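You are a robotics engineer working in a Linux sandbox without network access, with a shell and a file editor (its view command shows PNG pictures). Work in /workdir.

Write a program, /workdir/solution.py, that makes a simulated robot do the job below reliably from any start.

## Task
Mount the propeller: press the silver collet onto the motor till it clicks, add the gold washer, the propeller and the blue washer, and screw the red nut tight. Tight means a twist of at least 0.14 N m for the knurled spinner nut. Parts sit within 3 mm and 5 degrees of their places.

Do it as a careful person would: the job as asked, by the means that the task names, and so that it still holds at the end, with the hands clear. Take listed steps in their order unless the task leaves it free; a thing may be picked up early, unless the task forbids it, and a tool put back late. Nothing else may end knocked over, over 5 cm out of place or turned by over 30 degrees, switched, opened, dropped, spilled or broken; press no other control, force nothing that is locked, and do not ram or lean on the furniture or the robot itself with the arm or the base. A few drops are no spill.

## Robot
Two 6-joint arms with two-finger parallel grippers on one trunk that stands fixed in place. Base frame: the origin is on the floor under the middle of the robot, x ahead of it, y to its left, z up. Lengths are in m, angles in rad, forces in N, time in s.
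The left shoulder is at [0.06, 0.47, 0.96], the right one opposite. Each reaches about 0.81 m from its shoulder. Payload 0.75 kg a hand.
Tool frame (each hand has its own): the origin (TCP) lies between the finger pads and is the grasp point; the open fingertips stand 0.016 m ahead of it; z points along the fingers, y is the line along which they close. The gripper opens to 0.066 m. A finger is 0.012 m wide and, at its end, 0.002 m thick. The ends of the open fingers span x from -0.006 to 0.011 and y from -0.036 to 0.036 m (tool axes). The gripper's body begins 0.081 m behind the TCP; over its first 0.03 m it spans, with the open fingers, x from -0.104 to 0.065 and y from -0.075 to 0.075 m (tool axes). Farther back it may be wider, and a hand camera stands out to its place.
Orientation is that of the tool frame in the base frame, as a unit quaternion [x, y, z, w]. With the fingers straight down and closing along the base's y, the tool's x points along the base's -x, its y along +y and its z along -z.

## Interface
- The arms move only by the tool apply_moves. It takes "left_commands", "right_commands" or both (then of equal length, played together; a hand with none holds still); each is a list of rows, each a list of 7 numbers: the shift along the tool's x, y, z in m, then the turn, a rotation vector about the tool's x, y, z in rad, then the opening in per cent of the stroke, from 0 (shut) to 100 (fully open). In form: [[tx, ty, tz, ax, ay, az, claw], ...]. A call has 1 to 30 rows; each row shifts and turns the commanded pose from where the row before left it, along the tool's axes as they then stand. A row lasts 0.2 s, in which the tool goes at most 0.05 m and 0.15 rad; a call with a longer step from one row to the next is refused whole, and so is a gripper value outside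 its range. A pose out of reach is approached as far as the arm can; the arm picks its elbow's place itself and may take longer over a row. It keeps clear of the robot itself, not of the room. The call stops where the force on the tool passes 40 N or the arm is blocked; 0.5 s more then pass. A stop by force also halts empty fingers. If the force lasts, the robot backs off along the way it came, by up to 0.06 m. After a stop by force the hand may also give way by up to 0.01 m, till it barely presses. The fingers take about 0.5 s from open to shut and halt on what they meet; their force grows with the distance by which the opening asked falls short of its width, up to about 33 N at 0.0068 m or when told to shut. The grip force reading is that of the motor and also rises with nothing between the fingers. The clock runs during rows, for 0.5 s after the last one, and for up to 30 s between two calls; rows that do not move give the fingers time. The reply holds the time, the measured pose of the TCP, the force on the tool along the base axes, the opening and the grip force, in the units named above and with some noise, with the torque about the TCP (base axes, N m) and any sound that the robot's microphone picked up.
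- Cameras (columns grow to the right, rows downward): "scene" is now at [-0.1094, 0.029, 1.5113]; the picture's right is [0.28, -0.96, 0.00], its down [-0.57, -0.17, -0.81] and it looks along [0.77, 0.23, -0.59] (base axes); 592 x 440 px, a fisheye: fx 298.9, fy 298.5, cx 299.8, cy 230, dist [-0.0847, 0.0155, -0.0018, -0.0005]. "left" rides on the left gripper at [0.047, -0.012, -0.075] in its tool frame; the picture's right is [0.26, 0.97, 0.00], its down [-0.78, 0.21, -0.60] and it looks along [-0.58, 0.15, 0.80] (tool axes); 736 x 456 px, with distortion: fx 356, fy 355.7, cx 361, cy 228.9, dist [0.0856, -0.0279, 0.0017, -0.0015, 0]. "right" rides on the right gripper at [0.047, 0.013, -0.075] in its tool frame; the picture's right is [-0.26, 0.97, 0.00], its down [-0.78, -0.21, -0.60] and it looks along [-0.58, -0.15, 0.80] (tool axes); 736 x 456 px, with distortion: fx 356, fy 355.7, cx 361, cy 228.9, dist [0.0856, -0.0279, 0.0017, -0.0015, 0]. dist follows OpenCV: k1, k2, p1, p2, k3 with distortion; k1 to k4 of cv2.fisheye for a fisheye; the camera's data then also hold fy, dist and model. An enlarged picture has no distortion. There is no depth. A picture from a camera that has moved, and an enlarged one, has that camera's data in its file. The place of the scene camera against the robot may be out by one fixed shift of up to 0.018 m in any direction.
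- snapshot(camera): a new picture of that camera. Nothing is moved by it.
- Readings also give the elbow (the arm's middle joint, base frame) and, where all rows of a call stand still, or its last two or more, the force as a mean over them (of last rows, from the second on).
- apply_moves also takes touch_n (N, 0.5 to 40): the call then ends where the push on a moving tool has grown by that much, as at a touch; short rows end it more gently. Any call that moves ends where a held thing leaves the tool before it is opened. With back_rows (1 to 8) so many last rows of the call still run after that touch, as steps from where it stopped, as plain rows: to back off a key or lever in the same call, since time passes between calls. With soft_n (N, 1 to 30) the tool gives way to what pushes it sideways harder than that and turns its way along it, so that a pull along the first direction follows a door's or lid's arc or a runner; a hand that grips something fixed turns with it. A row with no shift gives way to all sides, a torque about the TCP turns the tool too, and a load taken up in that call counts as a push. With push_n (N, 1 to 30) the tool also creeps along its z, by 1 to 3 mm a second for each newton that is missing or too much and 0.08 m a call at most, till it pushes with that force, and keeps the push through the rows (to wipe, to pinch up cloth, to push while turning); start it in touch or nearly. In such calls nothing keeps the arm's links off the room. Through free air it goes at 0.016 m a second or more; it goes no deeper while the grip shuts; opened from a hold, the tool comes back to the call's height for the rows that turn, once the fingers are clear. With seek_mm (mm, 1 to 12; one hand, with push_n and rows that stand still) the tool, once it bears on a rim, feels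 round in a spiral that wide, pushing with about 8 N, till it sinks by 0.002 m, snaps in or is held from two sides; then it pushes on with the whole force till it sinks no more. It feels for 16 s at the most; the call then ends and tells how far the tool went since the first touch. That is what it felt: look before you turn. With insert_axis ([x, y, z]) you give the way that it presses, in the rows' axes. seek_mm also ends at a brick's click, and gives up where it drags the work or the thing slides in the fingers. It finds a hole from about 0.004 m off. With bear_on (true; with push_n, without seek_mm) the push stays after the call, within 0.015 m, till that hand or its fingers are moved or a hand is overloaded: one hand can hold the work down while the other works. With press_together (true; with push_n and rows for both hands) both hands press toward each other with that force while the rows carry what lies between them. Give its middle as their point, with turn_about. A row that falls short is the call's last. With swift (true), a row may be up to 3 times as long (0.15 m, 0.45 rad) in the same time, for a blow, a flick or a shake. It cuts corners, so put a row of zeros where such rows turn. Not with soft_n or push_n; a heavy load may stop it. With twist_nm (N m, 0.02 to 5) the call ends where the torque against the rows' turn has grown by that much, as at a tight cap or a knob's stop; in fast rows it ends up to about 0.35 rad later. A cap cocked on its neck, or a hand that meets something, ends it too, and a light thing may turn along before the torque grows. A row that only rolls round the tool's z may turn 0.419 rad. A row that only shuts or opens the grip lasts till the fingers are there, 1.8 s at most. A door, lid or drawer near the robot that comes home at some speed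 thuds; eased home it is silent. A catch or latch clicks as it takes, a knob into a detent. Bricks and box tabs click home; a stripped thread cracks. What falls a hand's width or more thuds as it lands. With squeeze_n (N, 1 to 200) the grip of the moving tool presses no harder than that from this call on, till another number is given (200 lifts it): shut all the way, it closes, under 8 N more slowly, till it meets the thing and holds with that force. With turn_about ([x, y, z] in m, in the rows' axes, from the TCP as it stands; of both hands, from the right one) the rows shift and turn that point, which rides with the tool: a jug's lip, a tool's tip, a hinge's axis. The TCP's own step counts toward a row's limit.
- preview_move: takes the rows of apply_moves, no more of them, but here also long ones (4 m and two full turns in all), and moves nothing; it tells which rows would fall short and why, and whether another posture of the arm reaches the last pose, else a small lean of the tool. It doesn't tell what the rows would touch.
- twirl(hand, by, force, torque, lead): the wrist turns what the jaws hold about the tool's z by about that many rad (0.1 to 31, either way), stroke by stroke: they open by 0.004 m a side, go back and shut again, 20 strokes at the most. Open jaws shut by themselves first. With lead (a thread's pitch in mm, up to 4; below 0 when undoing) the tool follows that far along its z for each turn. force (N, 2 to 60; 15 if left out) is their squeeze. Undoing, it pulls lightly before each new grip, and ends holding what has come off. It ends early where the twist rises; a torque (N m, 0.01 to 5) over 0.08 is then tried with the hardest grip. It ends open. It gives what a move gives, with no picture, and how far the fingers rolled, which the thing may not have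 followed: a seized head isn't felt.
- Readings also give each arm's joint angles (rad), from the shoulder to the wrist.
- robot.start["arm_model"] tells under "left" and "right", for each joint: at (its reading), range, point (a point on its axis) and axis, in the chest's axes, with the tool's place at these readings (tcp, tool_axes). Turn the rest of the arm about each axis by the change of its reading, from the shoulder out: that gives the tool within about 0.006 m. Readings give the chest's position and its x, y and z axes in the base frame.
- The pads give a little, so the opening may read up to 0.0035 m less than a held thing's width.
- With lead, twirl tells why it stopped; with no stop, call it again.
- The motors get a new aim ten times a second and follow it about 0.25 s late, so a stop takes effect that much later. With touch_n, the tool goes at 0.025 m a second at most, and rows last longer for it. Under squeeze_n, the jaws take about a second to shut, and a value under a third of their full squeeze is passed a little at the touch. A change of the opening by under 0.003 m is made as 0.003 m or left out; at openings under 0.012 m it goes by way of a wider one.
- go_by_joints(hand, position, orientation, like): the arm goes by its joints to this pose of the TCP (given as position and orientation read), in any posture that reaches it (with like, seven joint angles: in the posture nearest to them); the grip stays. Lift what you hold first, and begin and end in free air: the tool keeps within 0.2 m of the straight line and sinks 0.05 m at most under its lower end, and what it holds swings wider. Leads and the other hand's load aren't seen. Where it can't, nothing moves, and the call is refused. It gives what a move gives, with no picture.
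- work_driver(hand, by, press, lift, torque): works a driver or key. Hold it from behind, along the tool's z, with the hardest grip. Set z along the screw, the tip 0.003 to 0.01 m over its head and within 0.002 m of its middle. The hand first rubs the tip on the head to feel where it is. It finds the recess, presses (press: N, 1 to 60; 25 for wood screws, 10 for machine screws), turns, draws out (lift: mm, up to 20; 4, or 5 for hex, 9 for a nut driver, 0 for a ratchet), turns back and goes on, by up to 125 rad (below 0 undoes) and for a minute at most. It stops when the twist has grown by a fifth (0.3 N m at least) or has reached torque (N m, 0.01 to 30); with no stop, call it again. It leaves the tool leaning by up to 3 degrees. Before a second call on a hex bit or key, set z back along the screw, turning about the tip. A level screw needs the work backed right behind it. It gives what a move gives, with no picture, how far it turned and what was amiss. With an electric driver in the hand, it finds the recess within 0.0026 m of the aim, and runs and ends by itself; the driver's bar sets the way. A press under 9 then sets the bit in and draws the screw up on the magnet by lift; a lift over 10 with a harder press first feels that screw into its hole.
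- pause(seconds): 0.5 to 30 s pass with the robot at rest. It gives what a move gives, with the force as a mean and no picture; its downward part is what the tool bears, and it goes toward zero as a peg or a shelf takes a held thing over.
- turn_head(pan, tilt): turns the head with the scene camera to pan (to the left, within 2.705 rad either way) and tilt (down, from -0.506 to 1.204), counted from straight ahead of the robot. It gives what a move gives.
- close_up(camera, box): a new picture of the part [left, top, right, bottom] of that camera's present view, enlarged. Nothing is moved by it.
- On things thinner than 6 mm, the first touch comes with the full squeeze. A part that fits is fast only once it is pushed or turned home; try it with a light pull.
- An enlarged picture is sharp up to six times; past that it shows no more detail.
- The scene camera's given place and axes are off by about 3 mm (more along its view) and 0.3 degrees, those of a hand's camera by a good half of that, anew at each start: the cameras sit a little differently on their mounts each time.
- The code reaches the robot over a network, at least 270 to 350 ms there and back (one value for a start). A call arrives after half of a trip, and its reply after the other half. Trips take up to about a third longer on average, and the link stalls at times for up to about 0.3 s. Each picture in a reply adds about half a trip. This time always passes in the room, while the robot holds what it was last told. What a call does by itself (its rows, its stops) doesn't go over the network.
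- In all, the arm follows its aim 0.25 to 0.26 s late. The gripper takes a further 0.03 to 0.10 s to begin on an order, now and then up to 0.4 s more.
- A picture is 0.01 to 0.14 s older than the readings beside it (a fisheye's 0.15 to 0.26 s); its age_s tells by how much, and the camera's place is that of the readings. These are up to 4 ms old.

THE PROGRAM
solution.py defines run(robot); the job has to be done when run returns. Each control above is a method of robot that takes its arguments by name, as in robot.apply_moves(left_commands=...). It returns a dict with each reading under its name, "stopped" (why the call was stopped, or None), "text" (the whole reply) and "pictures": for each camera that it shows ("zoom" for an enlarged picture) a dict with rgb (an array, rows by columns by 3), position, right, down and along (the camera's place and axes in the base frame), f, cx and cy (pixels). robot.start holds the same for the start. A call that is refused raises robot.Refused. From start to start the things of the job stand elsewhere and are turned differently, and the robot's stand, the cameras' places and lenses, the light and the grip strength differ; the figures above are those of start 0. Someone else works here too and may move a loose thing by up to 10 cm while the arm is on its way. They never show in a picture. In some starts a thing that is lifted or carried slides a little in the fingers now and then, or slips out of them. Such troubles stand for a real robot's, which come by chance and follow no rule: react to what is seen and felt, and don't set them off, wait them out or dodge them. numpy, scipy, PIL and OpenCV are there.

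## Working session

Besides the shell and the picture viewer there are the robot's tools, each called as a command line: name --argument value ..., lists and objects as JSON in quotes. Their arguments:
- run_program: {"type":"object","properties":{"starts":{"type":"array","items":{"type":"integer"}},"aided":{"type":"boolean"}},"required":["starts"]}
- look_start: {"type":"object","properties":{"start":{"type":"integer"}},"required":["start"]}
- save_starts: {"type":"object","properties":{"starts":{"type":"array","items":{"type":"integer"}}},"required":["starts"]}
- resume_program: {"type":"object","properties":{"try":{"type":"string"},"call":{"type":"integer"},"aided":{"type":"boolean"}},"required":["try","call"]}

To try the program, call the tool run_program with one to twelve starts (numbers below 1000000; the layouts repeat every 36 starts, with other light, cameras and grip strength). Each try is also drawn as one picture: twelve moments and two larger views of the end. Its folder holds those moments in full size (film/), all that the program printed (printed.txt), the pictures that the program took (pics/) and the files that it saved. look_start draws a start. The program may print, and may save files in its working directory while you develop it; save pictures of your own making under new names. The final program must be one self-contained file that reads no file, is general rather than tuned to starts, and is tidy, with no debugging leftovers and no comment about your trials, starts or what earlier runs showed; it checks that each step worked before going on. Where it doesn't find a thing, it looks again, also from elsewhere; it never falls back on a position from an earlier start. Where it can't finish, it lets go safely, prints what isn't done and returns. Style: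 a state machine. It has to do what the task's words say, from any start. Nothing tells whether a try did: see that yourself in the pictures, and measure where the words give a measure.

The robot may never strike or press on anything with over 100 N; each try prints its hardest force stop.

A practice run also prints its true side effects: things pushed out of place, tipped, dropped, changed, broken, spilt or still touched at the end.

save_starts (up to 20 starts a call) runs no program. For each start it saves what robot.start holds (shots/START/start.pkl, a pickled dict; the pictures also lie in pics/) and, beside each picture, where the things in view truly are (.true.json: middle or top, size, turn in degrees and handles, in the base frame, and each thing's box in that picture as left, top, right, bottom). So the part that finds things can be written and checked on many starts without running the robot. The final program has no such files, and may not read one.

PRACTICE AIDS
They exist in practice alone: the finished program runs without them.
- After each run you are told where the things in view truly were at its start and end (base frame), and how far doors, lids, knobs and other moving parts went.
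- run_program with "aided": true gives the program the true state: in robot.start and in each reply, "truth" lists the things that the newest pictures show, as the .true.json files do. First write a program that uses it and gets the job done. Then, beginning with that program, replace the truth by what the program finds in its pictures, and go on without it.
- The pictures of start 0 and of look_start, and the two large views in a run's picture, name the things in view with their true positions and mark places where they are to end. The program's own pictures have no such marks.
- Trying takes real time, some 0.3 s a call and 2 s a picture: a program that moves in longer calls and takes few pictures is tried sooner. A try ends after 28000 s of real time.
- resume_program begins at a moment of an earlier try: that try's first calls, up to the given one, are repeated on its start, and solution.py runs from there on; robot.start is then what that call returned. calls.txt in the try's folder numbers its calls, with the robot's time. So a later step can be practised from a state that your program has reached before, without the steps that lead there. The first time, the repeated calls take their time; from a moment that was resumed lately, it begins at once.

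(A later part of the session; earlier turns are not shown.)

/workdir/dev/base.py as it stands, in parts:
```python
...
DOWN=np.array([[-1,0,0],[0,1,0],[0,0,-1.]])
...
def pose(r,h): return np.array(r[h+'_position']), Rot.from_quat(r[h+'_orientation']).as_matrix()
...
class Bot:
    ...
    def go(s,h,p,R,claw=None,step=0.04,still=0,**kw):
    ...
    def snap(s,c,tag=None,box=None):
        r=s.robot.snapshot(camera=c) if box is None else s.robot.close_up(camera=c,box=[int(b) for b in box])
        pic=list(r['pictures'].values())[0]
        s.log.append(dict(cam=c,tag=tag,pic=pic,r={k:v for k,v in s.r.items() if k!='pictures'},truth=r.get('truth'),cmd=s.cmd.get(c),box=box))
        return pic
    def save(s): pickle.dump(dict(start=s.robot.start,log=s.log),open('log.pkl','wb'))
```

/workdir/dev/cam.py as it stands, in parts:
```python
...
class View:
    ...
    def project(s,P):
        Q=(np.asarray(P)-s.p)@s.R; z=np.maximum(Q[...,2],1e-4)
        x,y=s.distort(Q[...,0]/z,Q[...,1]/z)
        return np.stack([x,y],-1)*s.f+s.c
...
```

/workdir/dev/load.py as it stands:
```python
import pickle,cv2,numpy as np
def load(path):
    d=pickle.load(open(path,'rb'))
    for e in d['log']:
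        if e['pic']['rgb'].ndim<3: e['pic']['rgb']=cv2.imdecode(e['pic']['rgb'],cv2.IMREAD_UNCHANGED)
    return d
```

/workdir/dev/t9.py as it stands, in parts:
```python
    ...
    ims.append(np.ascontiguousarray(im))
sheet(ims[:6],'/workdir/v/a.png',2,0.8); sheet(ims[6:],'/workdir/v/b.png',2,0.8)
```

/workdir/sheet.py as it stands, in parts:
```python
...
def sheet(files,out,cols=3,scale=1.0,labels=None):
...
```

View /workdir/v/a.png

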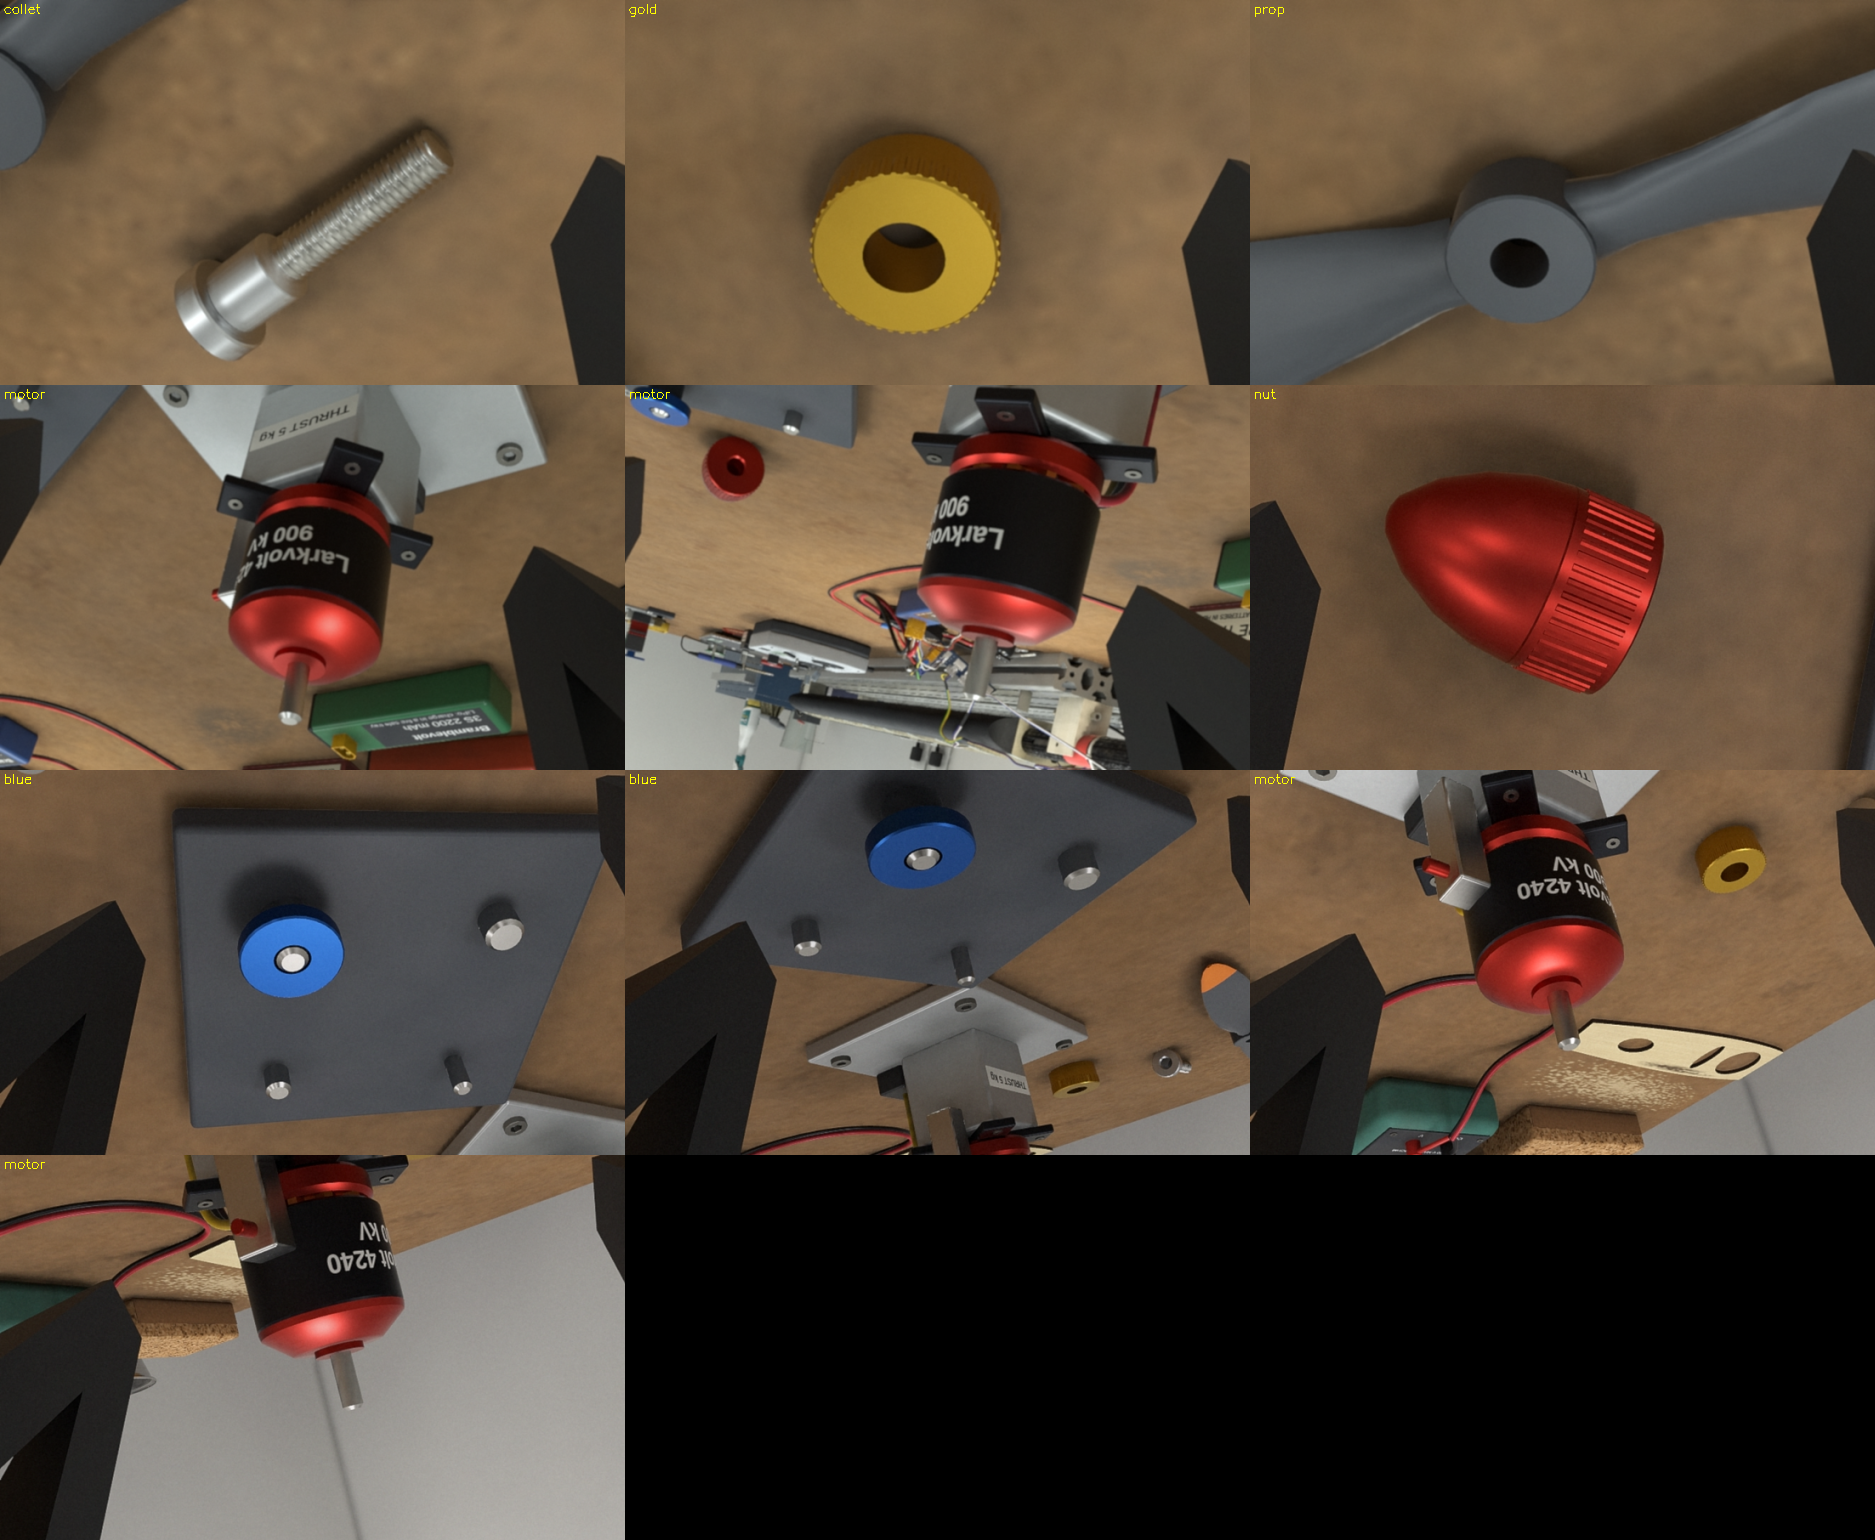

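```bash
cd /workdir; cp solution.py dev/survey_probe.py; cat > solution.py <<'E'
import sys,os; sys.path.insert(0,'/workdir/dev')
from base import *
from cam import View
import io,contextlib
def main(robot):
    b=Bot(robot)
    b.go('right',[0.25,-0.58,1.12],DOWN)
    C=np.array(robot.start['pictures']['scene']['position'])
    p=np.array([0.36,0.08,1.15]); d=p-C; d/=np.linalg.norm(d)
    z=np.cross(d,[0,0,1]); z/=np.linalg.norm(z)
    robot.turn_head(pan=0.2,tilt=0.65)
    for y in (d,np.cross(z,d),-d):
        R=np.array([np.cross(y,z),y,z]).T
        try: b.r=robot.go_by_joints(hand='left',position=p.tolist(),orientation=Rot.from_matrix(R).as_quat().tolist())
        except robot.Refused as e: print(e); continue
        b.cmd['left']=(p,R)
        for claw in(100,0):
            b.go('left',p,R,claw=claw,still=5)
            v=View(b.snap('scene','wide'))
            pm,Rm=pose(b.r,'left')
            for c,w in((pm-0.07*z,90),(pm-0.02*z,49)):
                u=v.project(c); b.snap('scene','z',box=[u[0]-w,u[1]-w,u[0]+w,u[1]+w])
            b.snap('left','h')
    for claw in(20,40,60,80,100):
        b.go('left',p,R,claw=claw,still=5); b.snap('left','h',box=[200,100,560,323])
    b.save()
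def run(robot):
    with contextlib.redirect_stdout(open('out.txt','w')): main(robot)
E
```

```text
(no output)
```

run_program --starts '[0]' --aided true

```text
start 0: the program ran to its end; ended at 54 s after 45 calls; force stops 0; side effects: none; picture: runs/008_start0/film.png
truly, at the start (base frame, m): drive washer middle [0.502, 0.175, 0.867], turned 157.0 degrees; propeller middle [0.403, 0.21, 0.866], turned -94.0 degrees; prop washer middle [0.416, -0.102, 0.881], turned -70.0 degrees; collet middle [0.455, 0.23, 0.866], turned 167.0 degrees; knurled spinner nut middle [0.458, -0.183, 0.875], turned -91.0 degrees; peg block middle [0.432, -0.067, 0.872], turned -70.0 degrees
truly, at the end (base frame, m): drive washer middle [0.502, 0.175, 0.867], turned 157.0 degrees; propeller middle [0.403, 0.21, 0.866], turned -94.0 degrees; prop washer middle [0.416, -0.102, 0.881], turned -70.0 degrees; knurled spinner nut middle [0.458, -0.183, 0.875], turned -91.0 degrees; peg block middle [0.432, -0.067, 0.872], turned -70.0 degrees; multimeter lead middle [0.665, 0.147, 0.868]; flight battery middle [0.69, 0.0, 0.876], turned -86.0 degrees
```

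```bash
cd /workdir; cat runs/008_start0/out.txt; cat > dev/t11.py <<'E'
import sys; sys.path.insert(0,'/workdir/dev'); sys.path.insert(0,'/workdir')
from load import *; from cam import View; from sheet import sheet
from base import *
d=load('/workdir/runs/008_start0/log.pkl')
Z=[e for e in d['log'] if e['tag']=='z']
ims=[]
for k,e in enumerate(Z):
    v=View(e['pic']); p,R=pose(e['r'],'left')
    im=np.ascontiguousarray(v.rgb[...,::-1])
    ims.append(im)
sheet(ims[:8],'/workdir/v/a.png',4,0.8)
E
python3 dev/t11.py
```

```text
right cmd [ 0.25 -0.58  1.12] err [-3.9  0.1 -9.5] [ 1.4  0.6 -0.2] 3.3 [-2.8, 0.8, -3.2] 0.0659 
left cmd [0.36 0.08 1.15] err [  1.8  -3.4 -13.3] [ 1.   1.5 -0.4] 9.8 [4.6, -1.8, 0.9] 0.0659 
left cmd [0.36 0.08 1.15] err [  1.6  -2.9 -13.9] [ 1.3  1.4 -0.4] 14.3 [1.6, -1.3, -0.5] 0.0 
left cmd [0.36 0.08 1.15] err [  1.6  -2.5 -13.4] [ 1.2  1.  -0.3] 20.9 [1.3, -1.7, -0.3] 0.0659 
left cmd [0.36 0.08 1.15] err [  1.2  -2.1 -13.6] [ 1.3  0.8 -0.3] 25.4 [0.2, -1.1, -2.0] 0.0 
left cmd [0.36 0.08 1.15] err [  1.7  -1.7 -12.3] [ 1.1  0.9 -0.2] 34.1 [1.5, -1.0, -0.8] 0.0659 
left cmd [0.36 0.08 1.15] err [  1.3  -1.6 -12.2] [ 1.2  1.2 -0.3] 38.5 [1.4, -0.5, 0.1] 0.0 
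left cmd [0.36 0.08 1.15] err [  1.3  -1.8 -11.1] [ 1.   0.5 -0.3] 43.2 [0.5, -1.1, 0.3] 0.013 
left cmd [0.36 0.08 1.15] err [  1.1  -1.7 -11.3] [ 1.1  0.7 -0.2] 46.0 [0.8, -0.9, -1.0] 0.0259 
left cmd [0.36 0.08 1.15] err [  2.4  -1.4 -11.3] [1.  0.8 0.2] 48.8 [1.9, -2.3, 0.9] 0.04 
left cmd [0.36 0.08 1.15] err [  2.2  -1.3 -11.4] [1.  0.9 0.1] 51.3 [1.0, -2.0, -0.3] 0.0529 
left cmd [0.36 0.08 1.15] err [  1.9  -1.3 -11.7] [1.1 1.  0.1] 53.8 [1.8, -1.4, -1.0] 0.0659 
```

View /workdir/v/a.png

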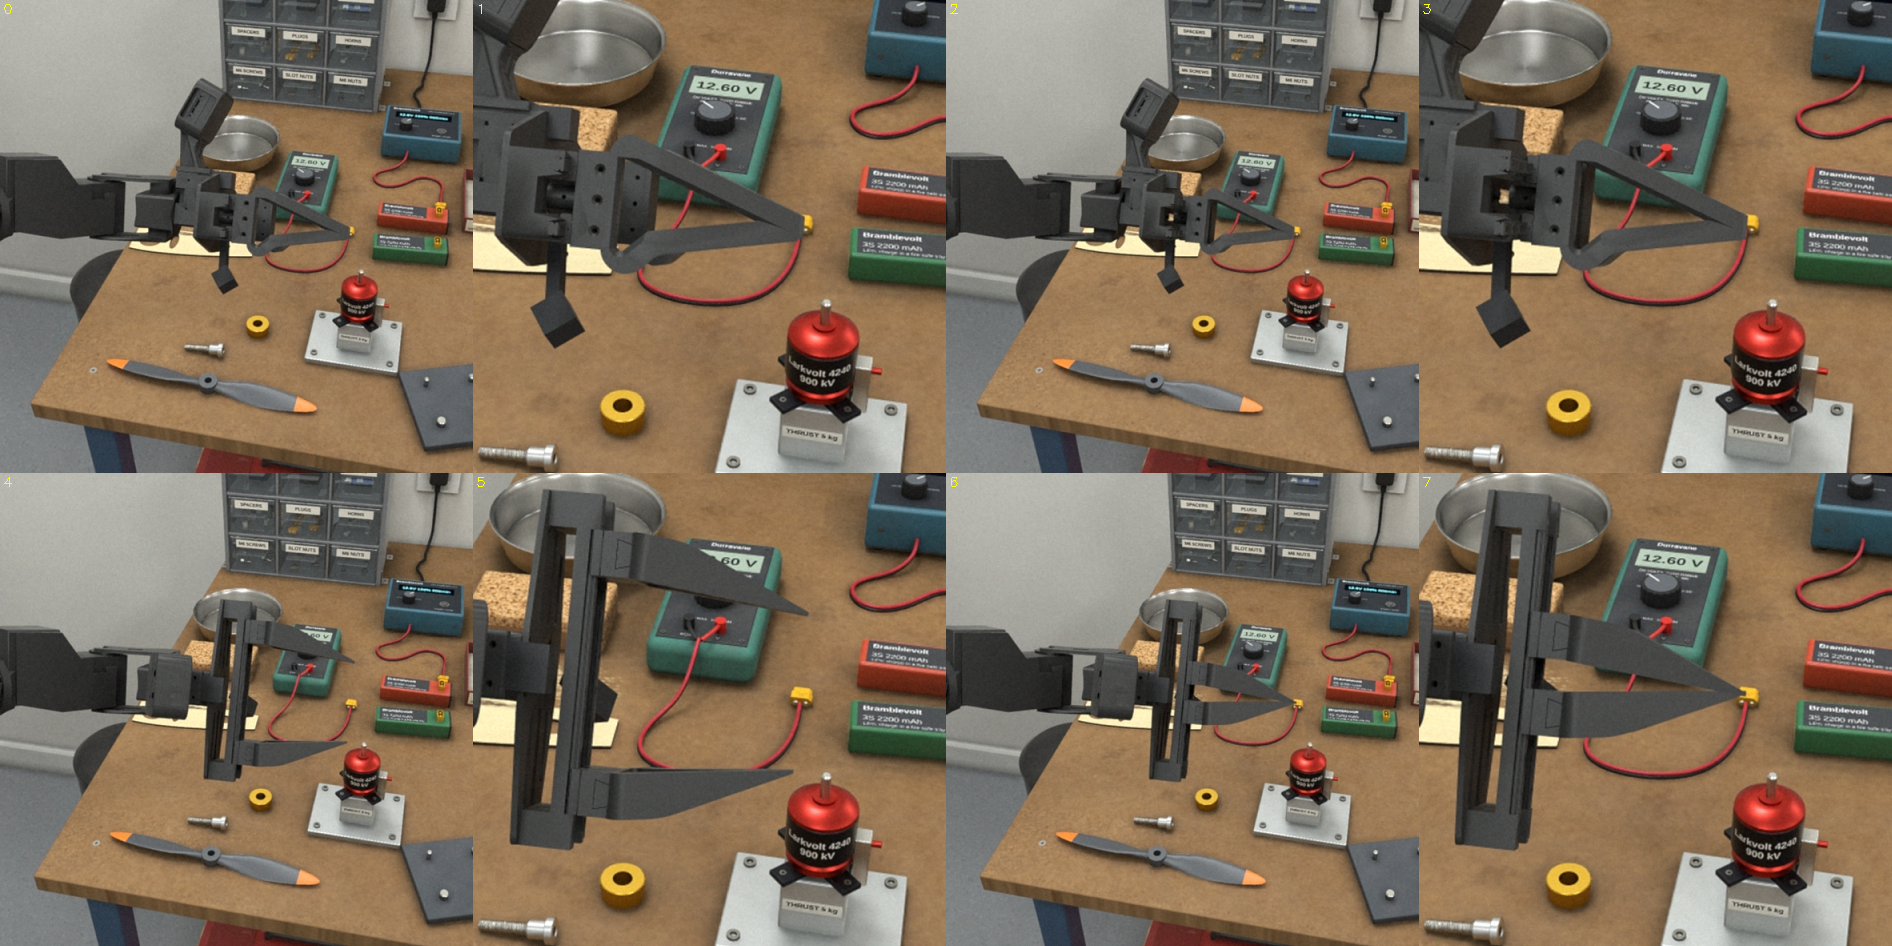

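```bash
cd /workdir; cat > dev/t12.py <<'E'
import sys; sys.path.insert(0,'/workdir/dev'); sys.path.insert(0,'/workdir')
from load import *; from cam import View; from sheet import sheet
from base import *
d=load('/workdir/runs/008_start0/log.pkl')
Z=[e for e in d['log'] if e['tag']=='z']
def rect(e,ax,zr,ur,s):
    v=View(e['pic']); p,R=pose(e['r'],'left')
    zz,uu=np.meshgrid(np.arange(zr[0],zr[1],1/s),np.arange(ur[0],ur[1],1/s))
    P=p+zz[...,None]*R[:,2]*1e-3+uu[...,None]*R[:,ax]*1e-3
    uv=v.project(P).astype(np.float32); im=cv2.remap(v.rgb[...,::-1],uv[...,0],uv[...,1],cv2.INTER_CUBIC)
    im=(255*(im/255.)**0.6).astype(np.uint8)
    st=20 if s<4 else 10
    for z in range(zr[0],zr[1],st):
        x=int((z-zr[0])*s); cv2.line(im,(x,0),(x,9999),(0,255,0),1); cv2.putText(im,str(z),(x+2,28),0,0.4,(0,0,255))
    for u in range(ur[0],ur[1],st):
        y=int((u-ur[0])*s); cv2.line(im,(0,y),(9999,y),(0,255,0),1); cv2.putText(im,str(u),(2,y-2),0,0.4,(0,0,255))
    return im
sheet([rect(Z[2],0,(-260,40),(-140,100),3),rect(Z[6],1,(-260,40),(-120,120),3),rect(Z[3],0,(-100,30),(-50,50),7),rect(Z[7],1,(-100,30),(-50,50),7)],'/workdir/v/a.png',2,1)
H=[e for e in d['log'] if e['tag']=='h']
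sheet([np.ascontiguousarray((255*(e['pic']['rgb'][...,::-1]/255.)**0.6).astype(np.uint8)) for e in H[4:]],'/workdir/v/b.png',2,1,[str(e['r']['left_gripper_width']) for e in H[4:]])
E
python3 dev/t12.py
```

```text
(no output)
```

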